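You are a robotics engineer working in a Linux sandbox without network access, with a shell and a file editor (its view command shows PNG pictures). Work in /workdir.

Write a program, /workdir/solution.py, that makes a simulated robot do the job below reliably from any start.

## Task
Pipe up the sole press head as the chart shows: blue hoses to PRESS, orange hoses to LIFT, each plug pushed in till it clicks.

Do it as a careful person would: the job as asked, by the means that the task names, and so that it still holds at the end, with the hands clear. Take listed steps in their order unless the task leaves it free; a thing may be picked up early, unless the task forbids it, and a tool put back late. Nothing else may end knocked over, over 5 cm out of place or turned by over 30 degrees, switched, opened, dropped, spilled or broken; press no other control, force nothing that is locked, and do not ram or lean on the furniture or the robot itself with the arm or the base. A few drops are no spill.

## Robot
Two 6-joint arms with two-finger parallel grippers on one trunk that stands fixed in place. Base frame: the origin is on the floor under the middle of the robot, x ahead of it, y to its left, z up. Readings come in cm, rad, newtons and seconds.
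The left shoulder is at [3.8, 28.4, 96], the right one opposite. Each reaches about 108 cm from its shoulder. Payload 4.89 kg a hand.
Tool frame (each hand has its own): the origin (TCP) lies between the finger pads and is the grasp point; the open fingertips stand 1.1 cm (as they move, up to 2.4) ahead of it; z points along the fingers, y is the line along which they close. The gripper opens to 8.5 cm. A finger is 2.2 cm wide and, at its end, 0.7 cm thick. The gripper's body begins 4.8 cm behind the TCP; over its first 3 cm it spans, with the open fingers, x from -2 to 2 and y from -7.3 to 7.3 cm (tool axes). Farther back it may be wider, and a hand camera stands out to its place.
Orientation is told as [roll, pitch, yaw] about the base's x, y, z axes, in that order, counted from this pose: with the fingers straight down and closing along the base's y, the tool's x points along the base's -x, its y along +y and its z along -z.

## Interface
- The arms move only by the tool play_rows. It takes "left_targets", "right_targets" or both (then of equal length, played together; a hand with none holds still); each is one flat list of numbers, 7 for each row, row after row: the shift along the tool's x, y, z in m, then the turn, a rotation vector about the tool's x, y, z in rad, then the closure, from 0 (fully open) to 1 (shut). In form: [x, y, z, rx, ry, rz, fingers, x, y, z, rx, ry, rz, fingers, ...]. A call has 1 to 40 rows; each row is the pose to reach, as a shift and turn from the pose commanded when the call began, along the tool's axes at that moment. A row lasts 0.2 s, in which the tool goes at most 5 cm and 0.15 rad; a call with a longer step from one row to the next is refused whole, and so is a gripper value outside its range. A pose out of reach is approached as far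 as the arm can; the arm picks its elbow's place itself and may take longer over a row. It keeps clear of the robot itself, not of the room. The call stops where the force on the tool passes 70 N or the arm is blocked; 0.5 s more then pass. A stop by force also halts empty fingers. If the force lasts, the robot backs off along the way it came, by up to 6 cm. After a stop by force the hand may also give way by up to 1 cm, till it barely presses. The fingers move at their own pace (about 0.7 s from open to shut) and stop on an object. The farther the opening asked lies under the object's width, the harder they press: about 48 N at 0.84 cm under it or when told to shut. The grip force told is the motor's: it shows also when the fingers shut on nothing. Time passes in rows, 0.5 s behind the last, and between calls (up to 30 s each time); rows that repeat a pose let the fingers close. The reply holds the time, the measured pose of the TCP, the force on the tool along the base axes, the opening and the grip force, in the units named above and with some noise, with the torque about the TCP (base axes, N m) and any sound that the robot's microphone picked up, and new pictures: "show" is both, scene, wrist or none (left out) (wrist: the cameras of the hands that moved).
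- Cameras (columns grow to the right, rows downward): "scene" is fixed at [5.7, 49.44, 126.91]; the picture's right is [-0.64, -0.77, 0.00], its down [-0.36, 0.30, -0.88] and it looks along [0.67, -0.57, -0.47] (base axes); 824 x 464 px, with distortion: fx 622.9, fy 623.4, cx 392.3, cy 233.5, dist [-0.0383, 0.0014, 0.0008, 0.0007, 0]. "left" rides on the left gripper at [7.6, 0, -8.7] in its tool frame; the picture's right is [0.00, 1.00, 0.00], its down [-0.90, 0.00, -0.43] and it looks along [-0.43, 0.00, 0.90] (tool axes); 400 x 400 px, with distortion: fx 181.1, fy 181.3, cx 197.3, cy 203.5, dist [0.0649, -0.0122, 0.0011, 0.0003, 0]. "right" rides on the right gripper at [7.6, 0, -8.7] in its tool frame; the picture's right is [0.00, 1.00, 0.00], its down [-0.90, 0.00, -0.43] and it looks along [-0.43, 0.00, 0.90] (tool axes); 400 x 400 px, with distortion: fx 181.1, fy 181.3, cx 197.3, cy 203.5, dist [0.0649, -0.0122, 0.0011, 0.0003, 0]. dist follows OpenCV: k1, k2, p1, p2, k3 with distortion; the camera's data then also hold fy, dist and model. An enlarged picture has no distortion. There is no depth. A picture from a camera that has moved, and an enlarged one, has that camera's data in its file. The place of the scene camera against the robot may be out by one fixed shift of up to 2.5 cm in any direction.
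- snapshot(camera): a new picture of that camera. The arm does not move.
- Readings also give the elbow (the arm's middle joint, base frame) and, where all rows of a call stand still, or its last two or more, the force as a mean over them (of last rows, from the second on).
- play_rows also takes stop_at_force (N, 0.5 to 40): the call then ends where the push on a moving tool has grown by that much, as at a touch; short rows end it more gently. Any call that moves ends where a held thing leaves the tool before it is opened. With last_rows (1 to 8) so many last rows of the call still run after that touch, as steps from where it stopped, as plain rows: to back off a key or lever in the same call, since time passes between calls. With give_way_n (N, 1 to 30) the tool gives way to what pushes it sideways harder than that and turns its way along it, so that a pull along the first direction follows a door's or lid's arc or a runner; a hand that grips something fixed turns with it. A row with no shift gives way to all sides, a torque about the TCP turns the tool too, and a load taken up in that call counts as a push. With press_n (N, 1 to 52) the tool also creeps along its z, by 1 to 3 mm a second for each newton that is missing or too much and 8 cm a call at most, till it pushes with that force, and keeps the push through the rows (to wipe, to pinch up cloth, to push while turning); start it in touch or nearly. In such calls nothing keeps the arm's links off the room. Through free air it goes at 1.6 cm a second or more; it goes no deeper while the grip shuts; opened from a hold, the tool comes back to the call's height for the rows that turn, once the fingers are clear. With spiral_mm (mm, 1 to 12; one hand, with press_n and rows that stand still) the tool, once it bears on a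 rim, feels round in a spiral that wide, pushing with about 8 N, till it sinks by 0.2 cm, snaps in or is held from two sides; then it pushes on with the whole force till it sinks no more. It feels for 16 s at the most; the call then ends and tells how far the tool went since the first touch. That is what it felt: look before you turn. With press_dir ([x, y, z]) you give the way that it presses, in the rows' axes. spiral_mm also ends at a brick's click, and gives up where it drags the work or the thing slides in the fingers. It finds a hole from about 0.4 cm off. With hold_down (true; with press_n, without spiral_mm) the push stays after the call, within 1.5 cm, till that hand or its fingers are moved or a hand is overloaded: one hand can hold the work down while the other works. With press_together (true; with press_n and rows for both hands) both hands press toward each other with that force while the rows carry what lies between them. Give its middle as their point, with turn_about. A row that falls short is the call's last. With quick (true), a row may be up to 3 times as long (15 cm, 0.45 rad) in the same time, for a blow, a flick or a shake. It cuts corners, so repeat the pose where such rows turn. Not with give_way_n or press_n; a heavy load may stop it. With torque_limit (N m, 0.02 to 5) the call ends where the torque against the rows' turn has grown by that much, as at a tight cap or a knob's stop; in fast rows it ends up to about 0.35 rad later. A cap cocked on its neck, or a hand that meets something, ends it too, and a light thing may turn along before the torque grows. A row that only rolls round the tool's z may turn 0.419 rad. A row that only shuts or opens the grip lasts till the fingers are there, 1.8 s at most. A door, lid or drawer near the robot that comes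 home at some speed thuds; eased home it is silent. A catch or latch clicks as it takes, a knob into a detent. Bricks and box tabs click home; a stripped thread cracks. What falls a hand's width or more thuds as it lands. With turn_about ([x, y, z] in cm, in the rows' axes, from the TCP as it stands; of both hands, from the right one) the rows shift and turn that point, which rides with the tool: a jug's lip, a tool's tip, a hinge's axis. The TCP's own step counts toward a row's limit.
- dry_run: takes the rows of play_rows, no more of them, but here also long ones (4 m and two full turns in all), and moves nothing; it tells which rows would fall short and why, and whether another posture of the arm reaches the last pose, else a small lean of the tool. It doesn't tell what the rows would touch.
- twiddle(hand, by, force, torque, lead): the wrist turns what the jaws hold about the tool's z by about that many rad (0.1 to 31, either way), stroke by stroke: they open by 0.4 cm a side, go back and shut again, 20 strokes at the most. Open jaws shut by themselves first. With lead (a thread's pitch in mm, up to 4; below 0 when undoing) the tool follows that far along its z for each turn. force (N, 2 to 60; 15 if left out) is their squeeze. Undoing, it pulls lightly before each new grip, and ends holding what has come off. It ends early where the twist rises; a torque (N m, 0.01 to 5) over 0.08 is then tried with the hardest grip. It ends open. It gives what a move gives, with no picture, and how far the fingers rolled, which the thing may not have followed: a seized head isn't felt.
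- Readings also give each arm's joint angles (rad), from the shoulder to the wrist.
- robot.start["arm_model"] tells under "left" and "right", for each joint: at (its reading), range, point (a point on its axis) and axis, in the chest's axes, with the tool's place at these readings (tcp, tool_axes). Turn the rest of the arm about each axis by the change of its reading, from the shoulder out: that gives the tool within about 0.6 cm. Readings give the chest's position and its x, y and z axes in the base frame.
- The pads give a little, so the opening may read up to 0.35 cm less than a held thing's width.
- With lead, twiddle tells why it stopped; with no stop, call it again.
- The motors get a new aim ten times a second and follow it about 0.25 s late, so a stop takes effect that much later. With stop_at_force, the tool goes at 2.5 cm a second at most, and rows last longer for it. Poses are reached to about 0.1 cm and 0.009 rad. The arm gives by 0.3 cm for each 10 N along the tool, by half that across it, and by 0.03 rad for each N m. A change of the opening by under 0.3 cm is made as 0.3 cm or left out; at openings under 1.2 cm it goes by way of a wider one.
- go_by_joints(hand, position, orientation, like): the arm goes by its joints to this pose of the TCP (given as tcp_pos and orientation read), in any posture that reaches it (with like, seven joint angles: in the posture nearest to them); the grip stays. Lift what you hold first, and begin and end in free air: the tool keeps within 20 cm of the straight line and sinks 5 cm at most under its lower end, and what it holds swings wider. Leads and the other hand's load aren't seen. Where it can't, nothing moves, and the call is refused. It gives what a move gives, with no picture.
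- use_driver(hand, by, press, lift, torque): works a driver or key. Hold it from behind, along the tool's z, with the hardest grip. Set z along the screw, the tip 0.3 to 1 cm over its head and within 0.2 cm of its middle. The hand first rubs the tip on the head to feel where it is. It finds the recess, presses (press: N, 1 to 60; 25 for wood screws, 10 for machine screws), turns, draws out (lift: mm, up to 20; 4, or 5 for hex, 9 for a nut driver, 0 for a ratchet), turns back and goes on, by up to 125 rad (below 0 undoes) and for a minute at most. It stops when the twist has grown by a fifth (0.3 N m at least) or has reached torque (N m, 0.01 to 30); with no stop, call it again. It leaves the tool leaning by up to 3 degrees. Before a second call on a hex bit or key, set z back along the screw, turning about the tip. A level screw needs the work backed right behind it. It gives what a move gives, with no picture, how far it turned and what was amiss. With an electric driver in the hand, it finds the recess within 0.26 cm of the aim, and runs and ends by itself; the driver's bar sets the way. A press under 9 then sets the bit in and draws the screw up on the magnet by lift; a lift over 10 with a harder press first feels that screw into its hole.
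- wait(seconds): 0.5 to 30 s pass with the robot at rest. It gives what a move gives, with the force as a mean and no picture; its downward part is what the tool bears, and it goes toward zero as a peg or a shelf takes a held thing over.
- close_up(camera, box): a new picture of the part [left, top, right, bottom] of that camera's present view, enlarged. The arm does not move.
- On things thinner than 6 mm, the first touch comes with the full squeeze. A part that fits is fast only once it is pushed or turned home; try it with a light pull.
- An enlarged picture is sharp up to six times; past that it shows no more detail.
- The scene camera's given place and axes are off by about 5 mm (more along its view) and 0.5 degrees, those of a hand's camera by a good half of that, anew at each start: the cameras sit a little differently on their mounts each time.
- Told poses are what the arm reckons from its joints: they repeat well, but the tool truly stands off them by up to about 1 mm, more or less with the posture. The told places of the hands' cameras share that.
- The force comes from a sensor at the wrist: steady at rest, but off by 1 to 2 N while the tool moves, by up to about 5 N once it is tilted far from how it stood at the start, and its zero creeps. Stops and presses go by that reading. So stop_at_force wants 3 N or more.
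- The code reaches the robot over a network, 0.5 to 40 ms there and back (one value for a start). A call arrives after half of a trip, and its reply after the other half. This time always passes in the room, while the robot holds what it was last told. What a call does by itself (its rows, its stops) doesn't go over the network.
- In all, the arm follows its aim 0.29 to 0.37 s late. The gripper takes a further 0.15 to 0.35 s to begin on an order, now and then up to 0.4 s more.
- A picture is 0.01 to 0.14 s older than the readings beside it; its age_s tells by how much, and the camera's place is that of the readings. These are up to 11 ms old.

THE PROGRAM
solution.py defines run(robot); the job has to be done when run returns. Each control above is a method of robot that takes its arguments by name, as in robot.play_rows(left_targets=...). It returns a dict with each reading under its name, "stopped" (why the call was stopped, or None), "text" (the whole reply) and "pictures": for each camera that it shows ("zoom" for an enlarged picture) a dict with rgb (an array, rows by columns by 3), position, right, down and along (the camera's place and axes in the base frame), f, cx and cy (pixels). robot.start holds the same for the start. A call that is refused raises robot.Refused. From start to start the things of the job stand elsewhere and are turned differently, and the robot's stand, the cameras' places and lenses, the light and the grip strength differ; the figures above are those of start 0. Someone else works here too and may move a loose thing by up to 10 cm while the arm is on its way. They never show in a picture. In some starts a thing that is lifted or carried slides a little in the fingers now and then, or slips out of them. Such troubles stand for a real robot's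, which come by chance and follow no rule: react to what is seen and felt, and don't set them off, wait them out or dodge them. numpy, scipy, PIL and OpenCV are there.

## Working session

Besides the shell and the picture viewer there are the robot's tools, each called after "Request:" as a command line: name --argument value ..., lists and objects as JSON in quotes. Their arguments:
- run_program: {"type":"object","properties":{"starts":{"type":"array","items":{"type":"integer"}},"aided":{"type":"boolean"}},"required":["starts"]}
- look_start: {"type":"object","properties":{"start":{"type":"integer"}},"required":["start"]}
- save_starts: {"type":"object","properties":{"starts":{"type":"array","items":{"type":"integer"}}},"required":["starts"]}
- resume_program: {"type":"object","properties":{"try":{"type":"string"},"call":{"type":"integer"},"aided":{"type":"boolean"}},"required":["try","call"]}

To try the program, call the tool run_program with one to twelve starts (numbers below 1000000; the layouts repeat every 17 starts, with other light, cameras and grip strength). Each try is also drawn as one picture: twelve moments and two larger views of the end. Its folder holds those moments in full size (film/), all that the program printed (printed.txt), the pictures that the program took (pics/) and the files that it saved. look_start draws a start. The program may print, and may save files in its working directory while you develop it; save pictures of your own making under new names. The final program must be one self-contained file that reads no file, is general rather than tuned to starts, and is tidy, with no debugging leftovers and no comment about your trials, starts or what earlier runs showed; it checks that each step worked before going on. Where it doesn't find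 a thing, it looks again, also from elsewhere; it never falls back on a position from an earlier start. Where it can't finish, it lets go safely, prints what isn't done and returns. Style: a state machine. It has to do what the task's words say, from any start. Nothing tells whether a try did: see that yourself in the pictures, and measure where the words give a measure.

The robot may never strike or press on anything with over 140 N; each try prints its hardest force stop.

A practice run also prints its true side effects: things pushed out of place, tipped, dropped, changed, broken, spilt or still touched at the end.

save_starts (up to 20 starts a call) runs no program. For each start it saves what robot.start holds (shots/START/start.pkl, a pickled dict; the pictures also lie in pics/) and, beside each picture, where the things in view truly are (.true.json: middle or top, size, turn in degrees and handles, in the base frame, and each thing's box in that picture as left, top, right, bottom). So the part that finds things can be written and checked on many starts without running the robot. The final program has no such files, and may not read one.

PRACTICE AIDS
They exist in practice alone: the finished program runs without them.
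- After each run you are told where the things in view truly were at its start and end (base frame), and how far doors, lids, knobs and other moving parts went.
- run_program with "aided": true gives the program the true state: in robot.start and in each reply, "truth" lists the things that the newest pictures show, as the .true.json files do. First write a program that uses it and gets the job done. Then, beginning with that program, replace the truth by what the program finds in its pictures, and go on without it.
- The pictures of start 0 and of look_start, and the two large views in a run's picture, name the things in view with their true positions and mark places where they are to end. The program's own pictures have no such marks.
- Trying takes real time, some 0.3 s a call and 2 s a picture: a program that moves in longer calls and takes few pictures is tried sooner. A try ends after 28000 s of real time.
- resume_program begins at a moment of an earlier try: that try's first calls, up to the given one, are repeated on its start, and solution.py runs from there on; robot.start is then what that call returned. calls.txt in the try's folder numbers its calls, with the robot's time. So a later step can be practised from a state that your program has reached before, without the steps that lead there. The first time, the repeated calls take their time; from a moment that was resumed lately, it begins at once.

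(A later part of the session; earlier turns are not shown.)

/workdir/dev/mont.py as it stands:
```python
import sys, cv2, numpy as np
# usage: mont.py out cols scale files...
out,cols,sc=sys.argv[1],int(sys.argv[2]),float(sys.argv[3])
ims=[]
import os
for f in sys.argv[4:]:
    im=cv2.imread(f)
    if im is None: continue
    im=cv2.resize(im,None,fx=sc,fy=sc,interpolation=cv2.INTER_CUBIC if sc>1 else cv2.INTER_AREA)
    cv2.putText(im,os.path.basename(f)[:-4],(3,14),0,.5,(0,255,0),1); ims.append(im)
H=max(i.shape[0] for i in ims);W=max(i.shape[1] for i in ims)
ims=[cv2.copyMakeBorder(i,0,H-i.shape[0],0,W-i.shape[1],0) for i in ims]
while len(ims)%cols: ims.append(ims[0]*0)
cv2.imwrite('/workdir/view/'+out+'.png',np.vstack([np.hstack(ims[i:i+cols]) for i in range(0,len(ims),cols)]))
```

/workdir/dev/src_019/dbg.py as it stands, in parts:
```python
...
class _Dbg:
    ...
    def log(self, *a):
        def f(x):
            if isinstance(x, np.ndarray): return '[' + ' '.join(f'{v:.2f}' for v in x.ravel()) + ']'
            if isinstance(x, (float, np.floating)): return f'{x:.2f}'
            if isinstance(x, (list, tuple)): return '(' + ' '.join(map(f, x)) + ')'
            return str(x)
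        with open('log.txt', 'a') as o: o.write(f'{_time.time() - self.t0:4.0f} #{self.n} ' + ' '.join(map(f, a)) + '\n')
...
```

Request:
run_program --starts '[132,133,134,135,136,138,139,141,143,145]' --aided true

```text
start 132: the program ran to its end; ended at 1649 s after 899 calls; force stops 0; side effects: air blue3 a on the floor; air blue3 b on the floor; picture: runs/019_start132/film.png
truly, at the start (base frame, cm): blue air hose middle [66.1, 32.4, 74.4]; blue hose plug middle [64.3, 21.9, 74.7], turned -115.0 degrees; blue hose plug middle [69.3, 22.2, 74.7], turned -40.0 degrees; blue air hose middle [75.6, -30.5, 74.4]; blue hose plug middle [73.6, -20.0, 74.7], turned -84.0 degrees; blue hose plug middle [78.7, -20.2, 74.7], turned -88.0 degrees; orange air hose middle [76.3, 37.1, 74.4]; orange hose plug middle [74.5, 26.5, 74.7], turned -35.0 degrees; orange hose plug middle [79.5, 26.9, 74.7], turned -129.0 degrees; blue air hose middle [82.4, 31.1, 74.4]; blue hose plug middle [83.2, 20.1, 74.7], turned 42.0 degrees; blue hose plug middle [87.5, 22.7, 74.7], turned -123.0 degrees; orange air hose middle [70.6, -40.0, 74.5]; orange hose plug middle [71.8, -28.5, 74.7], turned 51.0 degrees; orange hose plug middle [77.3, -32.5, 74.7], turned -110.0 degrees; orange air hose middle [89.8, -29.8, 74.4]
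truly, at the end (base frame, cm): blue air hose middle [74.3, 6.0, 90.8]; blue hose plug middle [68.5, 6.6, 80.7], turned 110.0 degrees; blue hose plug middle [77.5, 0.0, 82.3], turned -58.0 degrees; blue air hose middle [71.6, 10.5, 91.5]; blue hose plug middle [77.5, 12.0, 82.3], turned 122.0 degrees; blue hose plug middle [68.5, 11.0, 80.7], turned 158.0 degrees; orange air hose middle [68.3, 20.7, 76.6]; orange hose plug middle [75.8, 25.2, 74.7], turned 78.0 degrees; orange hose plug middle [74.1, 28.1, 74.7], turned 120.0 degrees; blue air hose middle [55.8, 46.5, 0.5]; blue hose plug middle [44.3, 39.6, 0.7], turned -15.0 degrees; blue hose plug middle [65.7, 38.7, 0.8], turned 82.0 degrees; orange air hose middle [81.1, -38.8, 75.3]; orange hose plug middle [78.6, -33.5, 74.8], turned 117.0 degrees; orange hose plug middle [76.9, -30.7, 74.7], turned -39.0 degrees; orange air hose middle [77.8, -5.9, 90.0]
Not done: port 3 to A LIFT.
Not done: port 4 to C PRESS.
Not done: port 6 to C LIFT.

start 133: the program ran to its end; ended at 1805 s after 930 calls; force stops 0; side effects: none; picture: runs/019_start133/film.png
truly, at the start (base frame, cm): blue air hose middle [74.2, 29.6, 74.4]; blue hose plug middle [70.7, 19.4, 74.7], turned -130.0 degrees; blue hose plug middle [75.7, 19.0, 74.7], turned 123.0 degrees; blue air hose middle [87.6, -33.0, 74.4]; blue hose plug middle [80.2, -25.4, 74.7], turned -90.0 degrees; blue hose plug middle [84.5, -22.8, 74.7], turned -13.0 degrees; orange air hose middle [83.3, 30.5, 74.4]; orange hose plug middle [79.6, 20.5, 74.7], turned -51.0 degrees; orange hose plug middle [84.5, 19.9, 74.7], turned -72.0 degrees; blue air hose middle [96.0, 35.0, 74.4]; blue hose plug middle [96.3, 24.3, 74.7], turned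 -103.0 degrees; blue hose plug middle [101.1, 25.6, 74.7], turned -28.0 degrees; orange air hose middle [67.9, -37.0, 74.4]; orange hose plug middle [68.9, -26.4, 74.7], turned -41.0 degrees; orange hose plug middle [73.6, -28.0, 74.7], turned -93.0 degrees; orange air hose middle [99.6, -30.9, 74.4]
truly, at the end (base frame, cm): blue air hose middle [81.4, 8.5, 86.5]; blue hose plug middle [73.5, 6.6, 80.7], turned 142.0 degrees; blue hose plug middle [82.5, 0.0, 82.3], turned -52.0 degrees; blue air hose middle [78.6, 7.3, 88.1]; blue hose plug middle [73.5, 11.0, 80.7], turned 68.0 degrees; blue hose plug middle [82.5, 12.0, 82.3], turned -122.0 degrees; orange air hose middle [83.8, -6.5, 88.4]; orange hose plug middle [91.0, 0.0, 82.3], turned 20.0 degrees; orange hose plug middle [73.5, -6.6, 80.7], turned -128.0 degrees; blue air hose middle [78.8, -5.0, 90.8]; blue hose plug middle [73.5, -2.2, 80.7], turned 119.0 degrees; blue hose plug middle [82.5, -12.0, 82.3], turned -59.0 degrees; orange air hose middle [83.2, 4.2, 89.5]; orange hose plug middle [91.0, 12.0, 82.3], turned 134.0 degrees; orange hose plug middle [73.5, 2.2, 80.7], turned -159.0 degrees; orange air hose middle [84.3, -9.9, 89.8]

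start 134: the program ran to its end; ended at 1338 s after 740 calls; force stops 0; side effects: none; picture: runs/019_start134/film.png
truly, at the start (base frame, cm): blue air hose middle [72.3, 35.0, 74.8]; blue hose plug middle [64.7, 27.1, 74.7], turned 137.0 degrees; blue hose plug middle [69.1, 25.2, 74.7], turned -126.0 degrees; blue air hose middle [77.5, -34.0, 74.4]; blue hose plug middle [74.1, -23.9, 74.7], turned -115.0 degrees; blue hose plug middle [79.1, -23.5, 74.7], turned -37.0 degrees; orange air hose middle [76.8, 36.6, 74.4]; orange hose plug middle [75.6, 26.0, 74.7], turned 165.0 degrees; orange hose plug middle [80.5, 26.5, 74.7], turned 177.0 degrees; blue air hose middle [98.7, 33.2, 74.4]; blue hose plug middle [95.8, 22.9, 74.7], turned -121.0 degrees; blue hose plug middle [100.8, 22.7, 74.7], turned -46.0 degrees; orange air hose middle [75.8, -40.7, 74.6]; orange hose plug middle [71.7, -30.9, 74.7], turned 9.0 degrees; orange hose plug middle [76.6, -30.1, 74.7], turned -80.0 degrees; orange air hose middle [90.8, -30.8, 74.4]
truly, at the end (base frame, cm): blue air hose middle [83.7, 3.9, 80.6]; blue hose plug middle [71.9, 0.2, 78.2], turned 141.0 degrees; blue hose plug middle [86.7, -5.2, 77.2], turned -93.0 degrees; blue air hose middle [73.5, 8.3, 90.7]; blue hose plug middle [68.6, 11.0, 80.8], turned 66.0 degrees; blue hose plug middle [77.5, 12.0, 82.4], turned -116.0 degrees; orange air hose middle [77.9, -5.8, 89.9]; orange hose plug middle [86.0, 0.0, 82.5], turned 27.0 degrees; orange hose plug middle [68.5, -6.6, 80.7], turned -136.0 degrees; blue air hose middle [76.3, 9.0, 86.4]; blue hose plug middle [68.5, 6.6, 80.7], turned -159.0 degrees; blue hose plug middle [77.5, 0.0, 82.4], turned -76.0 degrees;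 orange air hose middle [77.7, -9.5, 90.3]; orange hose plug middle [86.0, -12.0, 82.3], turned 150.0 degrees; orange hose plug middle [68.5, -11.0, 80.7], turned -44.0 degrees; orange air hose middle [77.6, 5.4, 90.1]
Not done: port 4 to C PRESS.

start 135: the program ran to its end; ended at 1052 s after 586 calls; force stops 0; side effects: none; picture: runs/019_start135/film.png
truly, at the start (base frame, cm): blue air hose middle [70.6, 21.9, 74.4]; blue hose plug middle [65.6, 12.4, 74.7], turned -133.0 degrees; blue hose plug middle [70.5, 11.2, 74.7], turned -58.0 degrees; blue air hose middle [80.1, -40.7, 74.4]; blue hose plug middle [75.4, -31.1, 74.7], turned -76.0 degrees; blue hose plug middle [80.3, -30.0, 74.7], turned -97.0 degrees; orange air hose middle [77.7, 23.2, 74.4]; orange hose plug middle [74.8, 12.9, 74.7], turned -46.0 degrees; orange hose plug middle [79.8, 12.7, 74.7], turned -67.0 degrees; blue air hose middle [88.0, 26.7, 74.4]; blue hose plug middle [86.2, 16.2, 74.7], turned -115.0 degrees; blue hose plug middle [91.2, 16.5, 74.7], turned -40.0 degrees; orange air hose middle [66.6, -43.8, 74.4]; orange hose plug middle [64.3, -33.4, 74.7], turned -47.0 degrees; orange hose plug middle [69.3, -33.5, 74.7], turned -73.0 degrees; orange air hose middle [81.4, -45.6, 74.6]
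truly, at the end (base frame, cm): blue air hose middle [74.0, -5.9, 91.4]; blue hose plug middle [68.5, -3.4, 80.7], turned 140.0 degrees; blue hose plug middle [77.5, -10.0, 82.3], turned -62.0 degrees; blue air hose middle [74.3, -15.5, 91.0]; blue hose plug middle [77.5, -22.0, 82.3], turned 136.0 degrees; blue hose plug middle [68.4, -12.2, 80.8], turned -40.0 degrees; orange air hose middle [78.7, -16.6, 88.4]; orange hose plug middle [86.0, -10.0, 82.3], turned 2.0 degrees; orange hose plug middle [68.5, -16.6, 80.7], turned -138.0 degrees; blue air hose middle [72.8, -0.1, 91.5]; blue hose plug middle [77.5, 2.0, 82.4], turned 19.0 degrees; blue hose plug middle [68.5, 1.0, 80.7], turned -138.0 degrees; orange air hose middle [77.0, -23.5, 90.6]; orange hose plug middle [68.5, -21.0, 80.7], turned -158.0 degrees; orange hose plug middle [86.0, -22.0, 82.3], turned -93.0 degrees; orange air hose middle [78.6, -5.9, 89.0]

start 136: the program ran to its end; ended at 1268 s after 720 calls; force stops 0; side effects: none; picture: runs/019_start136/film.png
truly, at the start (base frame, cm): blue air hose middle [64.7, 34.2, 74.4]; blue hose plug middle [63.7, 23.6, 74.7], turned -111.0 degrees; blue hose plug middle [68.6, 24.2, 74.7], turned -36.0 degrees; blue air hose middle [73.5, -32.6, 74.4]; blue hose plug middle [75.9, -22.3, 74.7], turned -147.0 degrees; blue hose plug middle [80.4, -24.5, 74.7], turned -70.0 degrees; orange air hose middle [74.2, 33.8, 74.4]; orange hose plug middle [72.7, 23.2, 74.7], turned -39.0 degrees; orange hose plug middle [77.7, 23.7, 74.7], turned -59.0 degrees; blue air hose middle [100.9, 31.3, 74.4]; blue hose plug middle [95.2, 22.3, 74.7], turned -138.0 degrees; blue hose plug middle [99.9, 20.7, 74.7], turned -63.0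 degrees; orange air hose middle [64.3, -31.3, 74.4]; orange hose plug middle [64.2, -20.6, 74.7], turned -60.0 degrees; orange hose plug middle [69.1, -21.8, 74.7], turned -85.0 degrees; orange air hose middle [90.2, -37.3, 74.4]
truly, at the end (base frame, cm): blue air hose middle [71.7, 2.8, 79.3]; blue hose plug middle [62.1, -1.8, 75.5], turned -172.0 degrees; blue hose plug middle [77.3, -7.0, 76.1], turned -119.0 degrees; blue air hose middle [69.6, -1.9, 85.6]; blue hose plug middle [77.5, 0.0, 82.3], turned 111.0 degrees; blue hose plug middle [68.5, 6.6, 80.7], turned -40.0 degrees; orange air hose middle [78.2, -5.9, 89.6]; orange hose plug middle [86.0, 0.0, 82.3], turned 31.0 degrees; orange hose plug middle [68.5, -6.6, 80.7], turned -127.0 degrees; blue air hose middle [73.2, 10.4, 91.6]; blue hose plug middle [77.5, 12.0, 82.3], turned 39.0 degrees; blue hose plug middle [68.6, 11.0, 80.7], turned -138.0 degrees; orange air hose middle [77.7, -9.5, 90.3]; orange hose plug middle [86.0, -12.0, 82.3], turned 147.0 degrees; orange hose plug middle [68.5, -11.0, 80.7], turned -48.0 degrees; orange air hose middle [78.8, 4.3, 89.0]
Not done: port 4 to C PRESS.

start 138: the program ran to its end; ended at 1233 s after 668 calls; force stops 0; side effects: none; picture: runs/019_start138/film.png
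truly, at the start (base frame, cm): blue air hose middle [72.0, 29.0, 74.6]; blue hose plug middle [66.0, 20.0, 74.7], turned 3.0 degrees; blue hose plug middle [70.8, 18.5, 74.7], turned -31.0 degrees; blue air hose middle [77.3, -38.5, 74.4]; blue hose plug middle [74.8, -28.2, 74.7], turned -121.0 degrees; blue hose plug middle [79.8, -28.2, 74.7], turned -44.0 degrees; orange air hose middle [77.1, 32.0, 74.6]; orange hose plug middle [75.1, 21.3, 74.7], turned -90.0 degrees; orange hose plug middle [80.1, 22.0, 74.7], turned -23.0 degrees; blue air hose middle [95.8, 26.8, 74.4]; blue hose plug middle [90.5, 17.5, 74.7], turned -135.0 degrees; blue hose plug middle [95.3, 16.1, 74.7], turned -60.0 degrees; orange air hose middle [64.1, -42.1, 74.4]; orange hose plug middle [64.1, -31.4, 74.7], turned -60.0 degrees; orange hose plug middle [69.0, -32.6, 74.7], turned -86.0 degrees; orange air hose middle [89.1, -35.0, 74.4]
truly, at the end (base frame, cm): blue air hose middle [72.5, 11.5, 88.8]; blue hose plug middle [68.5, 6.0, 80.7], turned 141.0 degrees; blue hose plug middle [77.5, 7.0, 82.3], turned 7.0 degrees; blue air hose middle [75.2, 1.6, 86.1]; blue hose plug middle [77.5, -5.0, 82.3], turned 155.0 degrees; blue hose plug middle [68.5, 1.6, 80.7], turned -43.0 degrees; orange air hose middle [78.3, 0.0, 89.8]; orange hose plug middle [86.0, 7.0, 82.3], turned 24.0 degrees; orange hose plug middle [68.5, -2.8, 80.7], turned -139.0 degrees; blue air hose middle [71.6, -11.7, 91.3]; blue hose plug middle [77.5, -17.0, 82.3], turned 59.0 degrees; blue hose plug middle [68.5, -7.2, 80.7], turned 20.0 degrees; orange air hose middle [77.0, -17.9, 90.8]; orange hose plug middle [68.5, -16.0, 80.7], turned -148.0 degrees; orange hose plug middle [86.0, -17.0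, 82.3], turned -81.0 degrees; orange air hose middle [78.5, -11.7, 88.7]

start 139: the program ran to its end; ended at 1736 s after 987 calls; force stops 0; side effects: none; picture: runs/019_start139/film.png
truly, at the start (base frame, cm): blue air hose middle [76.1, 38.5, 74.6]; blue hose plug middle [70.8, 29.2, 74.7], turned 160.0 degrees; blue hose plug middle [75.5, 27.8, 74.7], turned -110.0 degrees; blue air hose middle [79.8, -35.6, 74.4]; blue hose plug middle [79.3, -25.0, 74.7], turned -132.0 degrees; blue hose plug middle [84.2, -25.9, 74.7], turned -54.0 degrees; orange air hose middle [81.7, 38.5, 74.6]; orange hose plug middle [79.8, 28.0, 74.7], turned -1.0 degrees; orange hose plug middle [84.7, 28.3, 74.7], turned 11.0 degrees; blue air hose middle [101.6, 33.9, 74.4]; blue hose plug middle [98.6, 23.6, 74.7], turned -121.0 degrees; blue hose plug middle [103.6, 23.3, 74.7], turned -46.0 degrees; orange air hose middle [70.9, -32.1, 74.4]; orange hose plug middle [69.8, -21.5, 74.7], turned -55.0 degrees; orange hose plug middle [74.8, -22.2, 74.7], turned -80.0 degrees; orange air hose middle [103.8, -34.0, 74.4]
truly, at the end (base frame, cm): blue air hose middle [77.9, 9.7, 91.4]; blue hose plug middle [82.5, 12.0, 82.3], turned 30.0 degrees; blue hose plug middle [73.5, 11.0, 80.7], turned -139.0 degrees; blue air hose middle [78.5, -6.6, 91.4]; blue hose plug middle [73.5, -2.2, 80.7], turned -160.0 degrees; blue hose plug middle [82.5, -12.0, 82.3], turned -59.0 degrees; orange air hose middle [82.2, -8.3, 89.8]; orange hose plug middle [91.0, -12.0, 82.3], turned 79.0 degrees; orange hose plug middle [73.5, -11.0, 80.7], turned -41.0 degrees; blue air hose middle [79.6, 7.3, 85.8]; blue hose plug middle [73.5, 6.6, 80.7], turned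 141.0 degrees; blue hose plug middle [82.5, 0.0, 82.3], turned -60.0 degrees; orange air hose middle [83.6, 4.4, 89.2]; orange hose plug middle [73.5, 2.2, 80.7], turned 62.0 degrees; orange hose plug middle [91.0, 12.0, 82.3], turned -121.0 degrees; orange air hose middle [83.7, -8.5, 85.0]

start 141: the program ran to its end; ended at 1454 s after 808 calls; force stops 0; side effects: none; picture: runs/019_start141/film.png
truly, at the start (base frame, cm): blue air hose middle [71.1, 46.6, 74.4]; blue hose plug middle [65.9, 37.2, 74.7], turned 2.0 degrees; blue hose plug middle [70.4, 36.0, 74.7], turned -54.0 degrees; blue air hose middle [72.8, -26.0, 74.4]; blue hose plug middle [74.4, -14.8, 74.7], turned 112.0 degrees; blue hose plug middle [78.6, -17.8, 74.7], turned -162.0 degrees; orange air hose middle [78.4, 48.7, 74.4]; orange hose plug middle [75.7, 38.1, 74.7], turned 92.0 degrees; orange hose plug middle [80.2, 38.5, 74.7], turned -55.0 degrees; blue air hose middle [91.9, 40.2, 74.4]; blue hose plug middle [92.2, 29.5, 74.7], turned -104.0 degrees; blue hose plug middle [97.0, 30.7, 74.7], turned -29.0 degrees; orange air hose middle [66.6, -27.2, 74.6]; orange hose plug middle [64.5, -17.0, 74.7], turned -4.0 degrees; orange hose plug middle [69.0, -16.7, 74.7], turned -27.0 degrees; orange air hose middle [88.7, -24.1, 74.4]
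truly, at the end (base frame, cm): blue air hose middle [74.4, 16.3, 90.7]; blue hose plug middle [68.5, 16.6, 80.7], turned 140.0 degrees; blue hose plug middle [77.5, 10.0, 82.3], turned -54.0 degrees; blue air hose middle [68.8, -1.1, 85.9]; blue hose plug middle [77.5, -2.0, 82.3], turned -92.0 degrees; blue hose plug middle [68.5, 7.8, 80.7], turned -159.0 degrees; orange air hose middle [79.1, 2.6, 84.0]; orange hose plug middle [86.0, 10.0, 82.3], turned 43.0 degrees; orange hose plug middle [68.5, 3.4, 80.7], turned 176.0 degrees; blue air hose middle [73.2, 20.6, 91.5]; blue hose plug middle [77.5, 22.0, 82.3], turned 45.0 degrees; blue hose plug middle [68.5, 21.0, 80.7], turned -137.0 degrees; orange air hose middle [78.7, 14.3, 88.7]; orange hose plug middle [68.5, 12.2, 80.7], turned 99.0 degrees; orange hose plug middle [86.0, 22.0, 82.3], turned -131.0 degrees; orange air hose middle [77.5, -1.3, 85.6]

start 143: the program ran to its end; ended at 1169 s after 625 calls; force stops 0; side effects: none; picture: runs/019_start143/film.png
truly, at the start (base frame, cm): blue air hose middle [68.4, 38.8, 74.4]; blue hose plug middle [65.0, 28.7, 74.7], turned -123.0 degrees; blue hose plug middle [70.0, 28.2, 74.7], turned -48.0 degrees; blue air hose middle [73.5, -25.8, 74.4]; blue hose plug middle [74.4, -15.2, 74.7], turned -140.0 degrees; blue hose plug middle [79.1, -16.8, 74.7], turned -62.0 degrees; orange air hose middle [79.3, 36.8, 74.4]; orange hose plug middle [75.3, 26.9, 74.7], turned -53.0 degrees; orange hose plug middle [80.2, 26.1, 74.7], turned -73.0 degrees; blue air hose middle [86.1, 40.9, 74.4]; blue hose plug middle [86.3, 30.2, 74.7], turned -104.0 degrees; blue hose plug middle [91.1, 31.4, 74.7], turned -29.0 degrees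; orange air hose middle [64.0, -24.6, 74.4]; orange hose plug middle [65.2, -14.0, 74.7], turned -66.0 degrees; orange hose plug middle [69.9, -15.7, 74.7], turned -91.0 degrees; orange air hose middle [87.7, -25.3, 74.4]
truly, at the end (base frame, cm): blue air hose middle [77.3, 12.1, 87.1]; blue hose plug middle [68.5, 11.6, 80.7], turned 112.0 degrees; blue hose plug middle [77.5, 5.0, 82.3], turned -110.0 degrees; blue air hose middle [73.6, -1.9, 91.4]; blue hose plug middle [68.5, 2.8, 80.7], turned -146.0 degrees; blue hose plug middle [77.5, -7.0, 82.3], turned -60.0 degrees; orange air hose middle [77.1, 2.4, 90.7]; orange hose plug middle [68.5, -1.6, 80.7], turned -32.0 degrees; orange hose plug middle [86.0, 5.0, 82.3], turned -102.0 degrees; blue air hose middle [73.0, 15.5, 91.6]; blue hose plug middle [77.5, 17.0, 82.4], turned 33.0 degrees; blue hose plug middle [68.5, 16.0, 80.7], turned -128.0 degrees; orange air hose middle [77.2, -7.5, 90.9]; orange hose plug middle [68.5, -6.0, 80.7], turned -149.0 degrees; orange hose plug middle [86.0, -7.0, 82.3], turned -65.0 degrees; orange air hose middle [78.0, 10.1, 89.9]

start 145: the program ran to its end; ended at 1297 s after 679 calls; force stops 0; side effects: none; picture: runs/019_start145/film.png
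truly, at the start (base frame, cm): blue air hose middle [66.4, 32.9, 74.5]; blue hose plug middle [67.6, 22.1, 74.7], turned -170.0 degrees; blue hose plug middle [72.4, 24.1, 74.7], turned -70.0 degrees; blue air hose middle [75.6, -39.9, 74.6]; blue hose plug middle [75.9, -29.2, 74.7], turned -105.0 degrees; blue hose plug middle [80.7, -30.6, 74.7], turned 177.0 degrees; orange air hose middle [72.2, 24.6, 74.4]; orange hose plug middle [68.2, 14.7, 74.7], turned -96.0 degrees; orange hose plug middle [73.2, 14.0, 74.7], turned 75.0 degrees; blue air hose middle [89.0, 25.0, 74.4]; blue hose plug middle [86.0, 14.8, 74.7], turned -122.0 degrees; blue hose plug middle [91.0, 14.5, 74.7], turned -47.0 degrees; orange air hose middle [70.9, -38.1, 74.6]; orange hose plug middle [64.7, -29.8, 74.7], turned -153.0 degrees; orange hose plug middle [68.9, -27.4, 74.7], turned -150.0 degrees; orange air hose middle [97.9, -36.4, 74.4]
truly, at the end (base frame, cm): blue air hose middle [73.0, 6.2, 91.7]; blue hose plug middle [77.5, 7.0, 82.3], turned 29.0 degrees; blue hose plug middle [68.5, 6.0, 80.7], turned -175.0 degrees; blue air hose middle [75.1, -10.8, 90.9]; blue hose plug middle [77.5, -17.0, 82.3], turned 142.0 degrees; blue hose plug middle [68.5, -7.2, 80.7], turned -48.0 degrees; orange air hose middle [76.9, -9.1, 90.5]; orange hose plug middle [86.0, -5.0, 82.3], turned 52.0 degrees; orange hose plug middle [68.5, -11.6, 80.7], turned -140.0 degrees; blue air hose middle [72.5, 1.0, 90.9]; blue hose plug middle [77.5, -5.0, 82.3], turned 59.0 degrees; blue hose plug middle [68.5, 1.6, 80.8], turned -2.0 degrees; orange air hose middle [77.4, -14.7, 90.4]; orange hose plug middle [86.0, -17.0, 82.3], turned 150.0 degrees; orange hose plug middle [68.5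, -16.0, 80.7], turned -42.0 degrees; orange air hose middle [77.4, 0.9, 90.3]
```

```bash
cd /workdir; for s in 132 134 136 133 139; do echo "--- $s"; grep -E "INJECT|TROUBLE|short|pop|thud|bare|still holds| link " runs/019_start$s/log.txt | cut -c6-170 | sed 's/ None False / - /g' | awk 'NR<=48'; done
```

```text
--- 132
#24 link (2 (B PRESS))
#48 link (1 (A PRESS))
#48 INJECT right upright (move carry run <module>) 22 22 [65.91 1.40 105.95]
#48 TROUBLE the hose slipped 0 ((left upright True 1.56) (right - 0.00)) 265.40
#58 INJECT left upright (move take run <module>) 1 2 [69.35 33.19 115.63]
#58   heard thud, thud t 328.10
#58   heard thud t 329.60
#58   heard thud t 329.60
#58 TROUBLE the hose slipped 1 ((left - 0.00) (right - 4.48)) 329.60
#62 INJECT left flat (move hang run <module>) 13 31 [73.64 28.98 112.44]
#62   heard thud t 361.40
#62 TROUBLE the hose slipped 2 ((left - 0.00) (right - 8.48)) 362.90
#77 link (5 (B LIFT))
#86 INJECT right upright (touch enter run <module>) 3 9 [67.29 -6.69 84.31]
#86 TROUBLE the hose slipped 3 ((left - 2.60) (right - 0.00)) 511.00
#87   heard pop t 540.80
#103 TROUBLE the hanging plug cannot be taken 4 ((left - 4.52) (right - 4.48)) 641.30
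#107 bare (1 3 4 5 6 (A PRESS) (A LIFT) (B LIFT) (C PRESS) (C LIFT) 1 3 5 6 (A PRESS) (A LIFT) (B LIFT) (C PRESS) (C LIFT) 3 4 5 6 (A LIFT) (B LIFT) (C PRESS) (C LIF
#121 link (5 (B LIFT))
#145 link (3 (A LIFT))
#146 INJECT right upright (move go side_views gauge) 1 2 [65.23 2.35 102.91]
#146   heard thud t 905.20
#146 TROUBLE the hose slipped 0 ((left upright True 1.60) (right - 0.00)) 906.70
#162 TROUBLE the hanging plug cannot be taken 1 ((left - 4.52) (right - 4.48)) 987.50
#180 link (1 (A PRESS))
#208 TROUBLE the hanging plug does not keep still 0 ((left - 4.52) (right flat False 0.40)) 1261.70
#220   short: None ((right [68.02 -29.13 96.56] [72.59 -26.02 88.72] [-10.00 -11.80 7.00]))
#220 TROUBLE an arm was stopped on its way 1 ((left upright True 1.52) (right - 4.48)) 1328.20
#221   short: None ((right [64.79 -28.27 102.14] [64.63 -28.60 103.92] [-8.80 -13.50 -29.60]))
#224   short: None ((right [67.06 -28.08 97.82] [73.08 -23.07 88.46] [-0.40 -0.80 0.90]))
#224 TROUBLE an arm was stopped on its way 2 ((left upright True 1.52) (right - 4.48)) 1351.40
#225   short: None ((right [66.13 -27.50 99.57] [64.45 -26.19 103.92] [0.10 -0.70 0.60]))
#228   short: None ((right [67.46 -27.58 97.16] [72.04 -23.72 89.98] [-0.30 -1.10 1.40]))
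#228 TROUBLE an arm was stopped on its way 3 ((left upright True 1.52) (right - 4.48)) 1374.20
#229   short: None ((right [66.59 -26.90 98.90] [64.60 -25.44 103.92] [-0.20 -0.80 0.40]))
#232   short: None ((right [67.48 -27.68 97.07] [72.02 -23.77 89.99] [-0.70 -0.60 0.30]))
#232 TROUBLE an arm was stopped on its way 4 ((left upright True 1.48) (right - 4.48)) 1397.40
#233   short: None ((right [66.48 -26.96 99.05] [64.58 -25.51 103.92] [0.10 -0.60 0.20]))
#236   short: None ((right [67.51 -27.61 97.01] [71.92 -23.76 90.02] [-0.30 -0.40 1.00]))
#236 TROUBLE an arm was stopped on its way 5 ((left upright True 1.48) (right - 4.48)) 1420.40
#237   short: None ((right [66.52 -26.91 98.95] [64.58 -25.40 103.92] [-0.20 -0.60 0.10]))
#240   short: None ((right [67.35 -27.53 96.99] [72.01 -23.35 89.40] [-0.20 -0.50 0.70]))
#240 TROUBLE an arm was stopped on its way 6 ((left upright True 1.48) (right - 4.48)) 1443.40
#241   short: None ((right [66.33 -26.83 98.92] [64.31 -25.22 103.92] [0.00 -0.30 -0.20]))
#247   short: None ((right [66.96 -27.77 97.64] [71.88 -23.36 89.31] [0.10 -1.10 1.10]))
#247 TROUBLE an arm was stopped on its way 7 ((left upright True 1.48) (right - 4.48)) 1480.40
#248   short: None ((right [66.06 -27.18 99.23] [63.99 -25.86 103.92] [0.40 -0.70 0.50]))
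#257   short: None ((right [66.52 -28.98 98.83] [72.84 -23.92 88.81] [-0.20 -0.10 1.00]))
--- 134
#24 link (2 (B PRESS))
#24 INJECT left upright (move go side_views gauge) 2 2 [64.41 8.73 103.04]
#24   heard thud t 111.70
#24 TROUBLE the hose slipped 0 ((left - 0.00) (right upright True 1.52)) 113.20
#25 INJECT right upright (move hang run <module>) 3 4 [78.15 -3.44 114.17]
#25   heard thud t 123.70
#25 TROUBLE the hose slipped 1 ((left - 2.60) (right - 0.00)) 125.20
#34 INJECT right upright (move pass_over run <module>) 6 22 [73.34 27.00 88.25]
#34 TROUBLE the hose slipped 2 ((left flat False 1.47) (right upright False 0.44)) 179.90
#49 TROUBLE the hanging plug does not keep still 3 ((left upright True 1.40) (right - 4.55)) 248.50
#55 link (2 (B PRESS))
#63 INJECT left upright (move enter run <module>) 1 2 [67.45 6.90 85.82]
#63 TROUBLE the hose slipped 4 ((left upright False 0.44) (right - 2.55)) 331.00
#64   heard pop t 362.70
#69 link (2 (B PRESS))
#77 INJECT left upright (move enter run <module>) 5 8 [67.59 6.64 92.49]
#77 TROUBLE the hose slipped 5 ((left - 0.00) (right - 2.65)) 450.60
#78   heard pop t 477.40
#83 link (2 (B PRESS))
#96 bare (1 3 4 5 6 (A LIFT) (C PRESS) (C LIFT) 1 4 5 6 (A PRESS) (A LIFT) (C PRESS) (C LIFT) 3 4 5 6 (A LIFT) (C PRESS) (C LIFT))
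#110 link (5 (B LIFT))
#134 link (3 (A LIFT))
#158 link (6 (C LIFT))
#182 link (1 (A PRESS))
#186   short: stopped in row 2 (left hand): the force on the tool changed by as much as was asked; the commanded pose now lies on the row's line, as far along as the
#186 TROUBLE a hand was caught on its way 0 ((left - 2.55) (right upright True 1.61)) 1198.60
#187   short: stopped in row 2 (left hand): the force on the tool changed by as much as was asked; the commanded pose now lies on the row's line, as far along as the
#187   short: stopped in row 1 (left hand): the force on the tool changed by as much as was asked; the commanded pose now lies on the row's line, as far along as the
#202 TROUBLE no hose is in sight and in reach 4 ((left - 8.51) (right - 8.51)) 1276.10
#213 TROUBLE no hose is in sight and in reach 9 ((left - 8.51) (right - 8.51)) 1301.20
#224 TROUBLE no hose is in sight and in reach 14 ((left - 8.51) (right - 8.51)) 1326.20
--- 136
#24 link (2 (B PRESS))
#24 INJECT left upright (move carry run <module>) 9 23 [72.73 38.14 99.07]
#24 TROUBLE the hose slipped 0 ((left - 0.00) (right upright True 1.52)) 115.40
#30 link (2 (B PRESS))
#39 INJECT left upright (touch enter run <module>) 1 8 [67.49 6.87 84.74]
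#39 TROUBLE the hose slipped 1 ((left - 0.00) (right - 2.55)) 193.40
#40   heard pop t 224.40
#40 INJECT right upright (move leave hang run) 5 5 [77.42 -6.45 95.97]
#40   heard thud t 229.10
#40 TROUBLE the hose slipped 2 ((left - 2.60) (right - 0.00)) 230.40
#44 bare (1 2 3 4 5 6 (A PRESS) (A LIFT) (B PRESS) (B LIFT) (C PRESS) (C LIFT) 1 2 3 4 5 6 (A PRESS) (A LIFT) (B PRESS) (B LIFT) (C PRESS) (C LIFT) 1 2 3 4 5 6 (A PR
#59 link (2 (B PRESS))
#62 INJECT right upright (move enter run <module>) 4 8 [77.40 -0.83 96.03]
#62 TROUBLE the hose slipped 3 ((left upright True 1.52) (right upright False 0.39)) 340.10
#63   short: None ((right [73.27 -30.83 88.27] [73.15 -30.67 86.95] [-0.50 10.30 25.50]) (left [70.65 -22.93 107.17] [70.59 -23.10 108.95] [1.90 -10.80 -26.00]))
#63 TROUBLE an arm was stopped on its way 4 ((left upright True 1.40) (right upright False 0.39)) 349.10
#64   heard thud t 350.40
#64 TROUBLE the hose slipped 5 ((left - 0.00) (right upright False 0.39)) 350.40
#73 INJECT right upright (move take run <module>) 4 10 [70.32 -34.76 113.40]
#73   heard thud t 396.90
#73 TROUBLE the hose slipped 6 ((left - 4.49) (right - 0.00)) 398.40
#88 link (2 (B PRESS))
#112 link (5 (B LIFT))
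#136 link (3 (A LIFT))
#160 link (1 (A PRESS))
#188 link (6 (C LIFT))
#208 TROUBLE no hose is in sight and in reach 4 ((left - 8.51) (right - 8.49)) 1206.10
#219 TROUBLE no hose is in sight and in reach 9 ((left - 8.51) (right - 8.49)) 1230.80
#230 TROUBLE no hose is in sight and in reach 14 ((left - 8.51) (right - 8.49)) 1257.00
--- 133
#24 link (2 (B PRESS))
#32 INJECT left upright (move enter run <module>) 6 7 [72.93 6.67 88.44]
#32 TROUBLE the hose slipped 0 ((left - 0.05) (right - 2.57)) 157.10
#33   heard pop t 185.90
#38 link (2 (B PRESS))
#38 INJECT right upright (move carry run <module>) 5 28 [71.19 -35.38 108.31]
#38   heard thud t 225.20
#38 TROUBLE the hose slipped 1 ((left upright True 1.39) (right - 0.00)) 226.70
#44 link (2 (B PRESS))
#57 bare (1 3 4 5 6 (A PRESS) (A LIFT) (B LIFT) (C PRESS) (C LIFT) 1 4 5 6 (A PRESS) (A LIFT) (B LIFT) (C PRESS) (C LIFT) 3 4 5 6 (A PRESS) (A LIFT) (B LIFT) (C PRES
#71 link (5 (B LIFT))
#72 INJECT left upright (move go side_views gauge) 1 2 [82.58 0.81 103.01]
#72 TROUBLE the hose slipped 0 ((left - 0.00) (right upright True 1.51)) 439.60
#78 link (5 (B LIFT))
#102 link (1 (A PRESS))
#106   short: stopped in row 3 (left hand): the force on the tool changed by as much as was asked; the commanded pose now lies on the row's line, as far along as the
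#106   short: stopped in row 2 (left hand): the force on the tool changed by as much as was asked; the commanded pose now lies on the row's line, as far along as the
#126 link (4 (C PRESS))
#150 link (3 (A LIFT))
#157 INJECT right upright (move go side_views gauge) 1 2 [72.67 2.14 95.58]
#157   heard thud t 1010.10
#157 TROUBLE the hose slipped 0 ((left - 2.57) (right - 0.00)) 1011.60
#158   heard pop t 1038.80
#174 TROUBLE the hanging plug cannot be taken 1 ((left - 4.56) (right - 4.49)) 1136.60
#178 bare (3 6 (A LIFT) (C LIFT) (A LIFT) (C LIFT) 3 6 (A LIFT) (C LIFT))
#183 TROUBLE a finger came down on something 2 ((left - 3.24) (right - 8.47)) 1187.50
#200 link (3 (A LIFT))
#215 INJECT left flat (move pick run <module>) 6 6 [72.70 24.28 90.49]
#215   heard thud t 1407.30
#215 TROUBLE the hose slipped 0 ((left - 0.00) (right - 8.52)) 1408.70
#237 TROUBLE the hanging plug cannot be taken 1 ((left - 4.51) (right - 4.51)) 1547.10
#258   short: None ((left [73.12 30.55 88.81] [73.44 30.58 87.07] [-15.40 -6.20 46.70]) (right [71.41 22.84 106.25] [70.87 23.00 109.07] [14.60 5.20 -45.80]))
#258 TROUBLE an arm was stopped on its way 2 ((left flat False 1.39) (right upright True 1.39)) 1666.40
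#259 TROUBLE the hose slipped 3 ((left - 0.00) (right upright True 1.39)) 1667.90
#267 link (6 (C LIFT))
#280 bare ()
--- 139
#13 INJECT right flat (move hang run <module>) 20 32 [74.75 -30.38 112.46]
#13   heard thud t 58.30
#13 TROUBLE the hose slipped 0 ((left - 8.53) (right - 0.00)) 59.80
#28 link (2 (B PRESS))
#33 INJECT left upright (move go side_views gauge) 5 8 [72.48 6.85 95.45]
#33 TROUBLE the hose slipped 1 ((left - 0.00) (right - 2.65)) 176.10
#34   heard pop t 202.40
#39 link (2 (B PRESS))
#52 bare (1 3 4 5 6 (A PRESS) (A LIFT) (B LIFT) (C PRESS) (C LIFT) 1 5 6 (A PRESS) (A LIFT) (B LIFT) (C PRESS) (C LIFT) 1 3 4 5 6 (A LIFT) (B LIFT) (C PRESS) (C LIFT
#60 INJECT right flat (move pass_over run <module>) 2 22 [69.13 -36.76 108.66]
#60   heard thud t 391.00
#60 TROUBLE the hose slipped 0 ((left upright True 1.40) (right - 0.00)) 392.50
#66 link (5 (B LIFT))
#66 INJECT right upright (move go side_views gauge) 2 2 [69.36 -8.59 103.08]
#66   heard thud t 425.10
#66 TROUBLE the hose slipped 1 ((left upright True 1.40) (right - 0.00)) 426.60
#72 TROUBLE the hanging plug does not keep still 2 ((left upright True 1.40) (right - 4.48)) 462.00
#78 link (5 (B LIFT))
#79 INJECT right upright (move go side_views gauge) 1 2 [70.11 -9.67 102.91]
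#79   heard thud t 495.50
#79 TROUBLE the hose slipped 3 ((left upright True 1.36) (right - 0.00)) 497.20
#85 link (5 (B LIFT))
#112 link (3 (A LIFT))
#138 link (1 (A PRESS))
#153 TROUBLE the fingers missed the hose 0 ((left - 8.53) (right - 2.48)) 970.50
#159 TROUBLE a finger came down on something 1 ((left - 8.53) (right - 3.16)) 992.20
#167 TROUBLE the fingers missed the hose 2 ((left - 2.56) (right - 8.48)) 1021.70
#175 TROUBLE the fingers missed the hose 3 ((left - 2.48) (right - 8.48)) 1054.40
#192 link (6 (C LIFT))
#207 TROUBLE the fingers missed the hose 0 ((left - 8.53) (right - 2.48)) 1253.20
#213 TROUBLE a finger came down on something 1 ((left - 8.53) (right - 3.23)) 1274.60
#232 link (4 (C PRESS))
#237 TROUBLE the plug does not click in socket ('C', 'PRESS') 2 ((left upright True 1.55) (right upright True 1.40)) 1411.00
#238   short: stopped in row 4 (right hand): the force on the tool changed by as much as was asked; the commanded pose now lies on the row's line, as far along as th
#238 link (4 (C PRESS))
#243 TROUBLE the plug does not click in socket ('C', 'PRESS') 3 ((left upright True 1.40) (right upright True 1.40)) 1477.70
#244   short: stopped in row 4 (right hand): the force on the tool changed by as much as was asked; the commanded pose now lies on the row's line, as far along as th
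#244 link (4 (C PRESS))
#249 TROUBLE the plug does not click in socket ('C', 'PRESS') 4 ((left upright True 1.40) (right upright True 1.40)) 1531.50
#250   short: stopped in row 4 (right hand): the force on the tool changed by as much as was asked; the commanded pose now lies on the row's line, as far along as th
#250 link (4 (C PRESS))
#255 TROUBLE the plug does not click in socket ('C', 'PRESS') 5 ((left upright True 1.40) (right upright True 1.40)) 1598.60
#256   short: stopped in row 4 (right hand): the force on the tool changed by as much as was asked; the commanded pose now lies on the row's line, as far along as th
#256   short: stopped in row 3 (right hand): the force on the tool changed by as much as was asked; the commanded pose now lies on the row's line, as far along as th
#256 link (4 (C PRESS))
#260   short: stopped in row 2 (right hand): the force on the tool changed by as much as was asked; the commanded pose now lies on the row's line, as far along as th
#260   short: stopped in row 1 (right hand): the force on the tool changed by as much as was asked; the commanded pose now lies on the row's line, as far along as th
#260   short: stopped in row 3 (right hand): the force on the tool changed by as much as was asked; the commanded pose now lies on the row's line, as far along as th
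```

```bash
cd /workdir && cat > /tmp/seg.sh <<'E'
#!/bin/bash
# seg run from to
awk -v a=$2 -v b=$3 '{n=substr($2,2)+0} n>=a && n<=b' /workdir/runs/$1/log.txt | grep -vE "${4:-push}" | cut -c6-${5:-150}
E
chmod +x /tmp/seg.sh; /tmp/seg.sh 019_start132 86 103 | head -30; /tmp/seg.sh 019_start132 146 162 | head -20; /tmp/seg.sh 019_start133 158 174 | head -20; /tmp/seg.sh 019_start133 216 237 | head -30; cd dev; R=../runs/019_start132/d; python3 mont.py m 6 0.6 $R/08[89]_*.jpg $R/09[0269]_*.jpg $R/14[7-9]_*.jpg $R/15[048]_*.jpg ../runs/019_start133/d/1{59,60,61,63,67,71}_*.jpg ../runs/019_start133/d/2{22,23,24,26,30,34}_*.jpg
```

```text
#86   gauge right 1.52 None score None true ([0.01 -0.07 -0.22] 1 0.19)
#86 INJECT right upright (touch enter run <module>) 3 9 [67.29 -6.69 84.31]
#86 TROUBLE the hose slipped 3 ((left None False 2.60) (right None False 0.00)) 511.00
#87 == sort_out call 273 t 511.00
#87 == unplug call 278 t 524.10
#87   heard pop t 540.80
#87 == hang call 287 t 543.60
#87 == take call 291 t 561.10
#102   candidate [-2.94 -16.44 13.23] [0.71 -0.01 -0.70] -0.14 0.14
#102   candidate [3.35 -11.73 11.44] [0.74 -0.03 -0.67] -0.25 0.21
#103   candidate [1.25 -16.10 5.30] [0.25 -0.02 -0.97] 2.30 0.10
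#103   candidate [8.17 -16.56 2.49] [0.74 -0.03 -0.67] 1.39 0.49
#103   candidate [1.46 -16.19 5.12] [0.00 -0.02 -1.00] 2.92 0.01
#103 TROUBLE the hanging plug cannot be taken 4 ((left None False 4.52) (right None False 4.48)) 641.30
#146 INJECT right upright (move go side_views gauge) 1 2 [65.23 2.35 102.91]
#146   heard thud t 905.20
#146 TROUBLE the hose slipped 0 ((left upright True 1.60) (right None False 0.00)) 906.70
#147 == sort_out call 475 t 906.70
#147 == hang call 477 t 911.60
#147 == take call 480 t 922.40
#153   candidate [2.14 18.33 7.27] [-0.09 0.35 -0.93] 2.05 0.32
#154   candidate [0.63 17.40 8.66] [0.44 0.50 -0.74] 1.56 0.16
#155   candidate [2.38 18.88 6.75] [-0.03 0.40 -0.91] 4.88 0.03
#159   candidate [2.97 18.15 4.13] [0.03 0.59 -0.81] 2.67 0.07
#162   candidate [2.93 18.10 4.12] [-0.02 0.54 -0.84] 2.52 0.00
#162 TROUBLE the hanging plug cannot be taken 1 ((left None False 4.52) (right None False 4.48)) 987.50
#158 == sort_out call 532 t 1011.60
#158 == unplug call 537 t 1023.20
#158   heard pop t 1038.80
#158 == hang call 546 t 1039.70
#158 == take call 550 t 1056.60
#172   candidate [4.90 -4.55 16.04] [0.02 -0.66 -0.75] -0.56 0.02
#173   candidate [-5.60 -13.77 18.42] [0.78 0.60 -0.20] -0.76 0.30
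#174   candidate [5.73 -11.40 9.85] [0.46 -0.54 -0.70] -0.30 0.58
#174   candidate [7.43 -14.59 4.75] [0.28 -0.33 -0.90] 1.78 0.01
#174   candidate [-5.99 -13.71 11.18] [0.89 -0.24 -0.39] -0.75 0.06
#174   candidate [1.12 -11.80 9.72] [0.62 -0.48 -0.62] -0.77 0.02
#174   candidate [10.32 -9.88 10.35] [0.73 -0.35 -0.59] -0.35 0.47
#174 TROUBLE the hanging plug cannot be taken 1 ((left None False 4.56) (right None False 4.49)) 1136.60
#216 == sort_out call 728 t 1408.70
#216 == find call 731 t 1414.70
#220 pick orange left 12.00 [74.39 26.01 74.77] True 33.00 [0.00 -0.00 -1.00]
#220 == pick call 737 t 1421.10
#221   near ((12.00 [74.48 25.96 74.77]) (13.89 [74.48 25.96 74.77]) (15.55 [74.48 25.96 74.77])) [0.61 -0.79 0.00]
#221   touch 0.08 True [-0.20 -0.10 1.00]
#221   width 1.61 [-0.11 -0.62 -0.02]
#221 == hang call 746 t 1445.70
#221 == take call 747 t 1449.20
#235   candidate [4.53 -10.58 12.15] [0.78 -0.06 -0.63] 0.25 0.03
#236   candidate [8.94 -16.86 5.30] [0.95 -0.03 -0.32] 0.52 0.07
#236   candidate [-8.12 -16.53 17.93] [0.10 -0.90 -0.42] -2.62 0.04
#236   candidate [1.12 -7.11 15.80] [0.77 0.22 -0.60] -0.77 0.08
#237   candidate [-14.75 -11.57 14.71] [0.76 -0.27 -0.58] -0.13 0.22
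#237   candidate [-5.65 -13.65 11.46] [0.87 -0.24 -0.43] -1.16 0.02
#237   candidate [-14.52 -12.13 15.14] [0.93 -0.11 -0.36] 0.06 0.25
#237   candidate [3.79 -11.61 10.11] [0.25 -0.58 -0.78] -0.30 0.04
#237   candidate [-11.08 -9.98 15.28] [-0.79 -0.47 -0.40] -1.11 0.59
#237   candidate [9.20 -10.96 11.03] [0.95 -0.08 -0.30] -0.08 0.03
#237   candidate [-7.30 -8.60 15.84] [0.97 0.11 -0.20] -0.41 0.25
#237   candidate [0.44 -4.87 16.86] [0.37 -0.66 -0.65] -0.37 0.04
#237   candidate [17.19 0.84 18.22] [-0.91 -0.36 -0.22] -0.09 0.36
#237 TROUBLE the hanging plug cannot be taken 1 ((left None False 4.51) (right None False 4.51)) 1547.10
```

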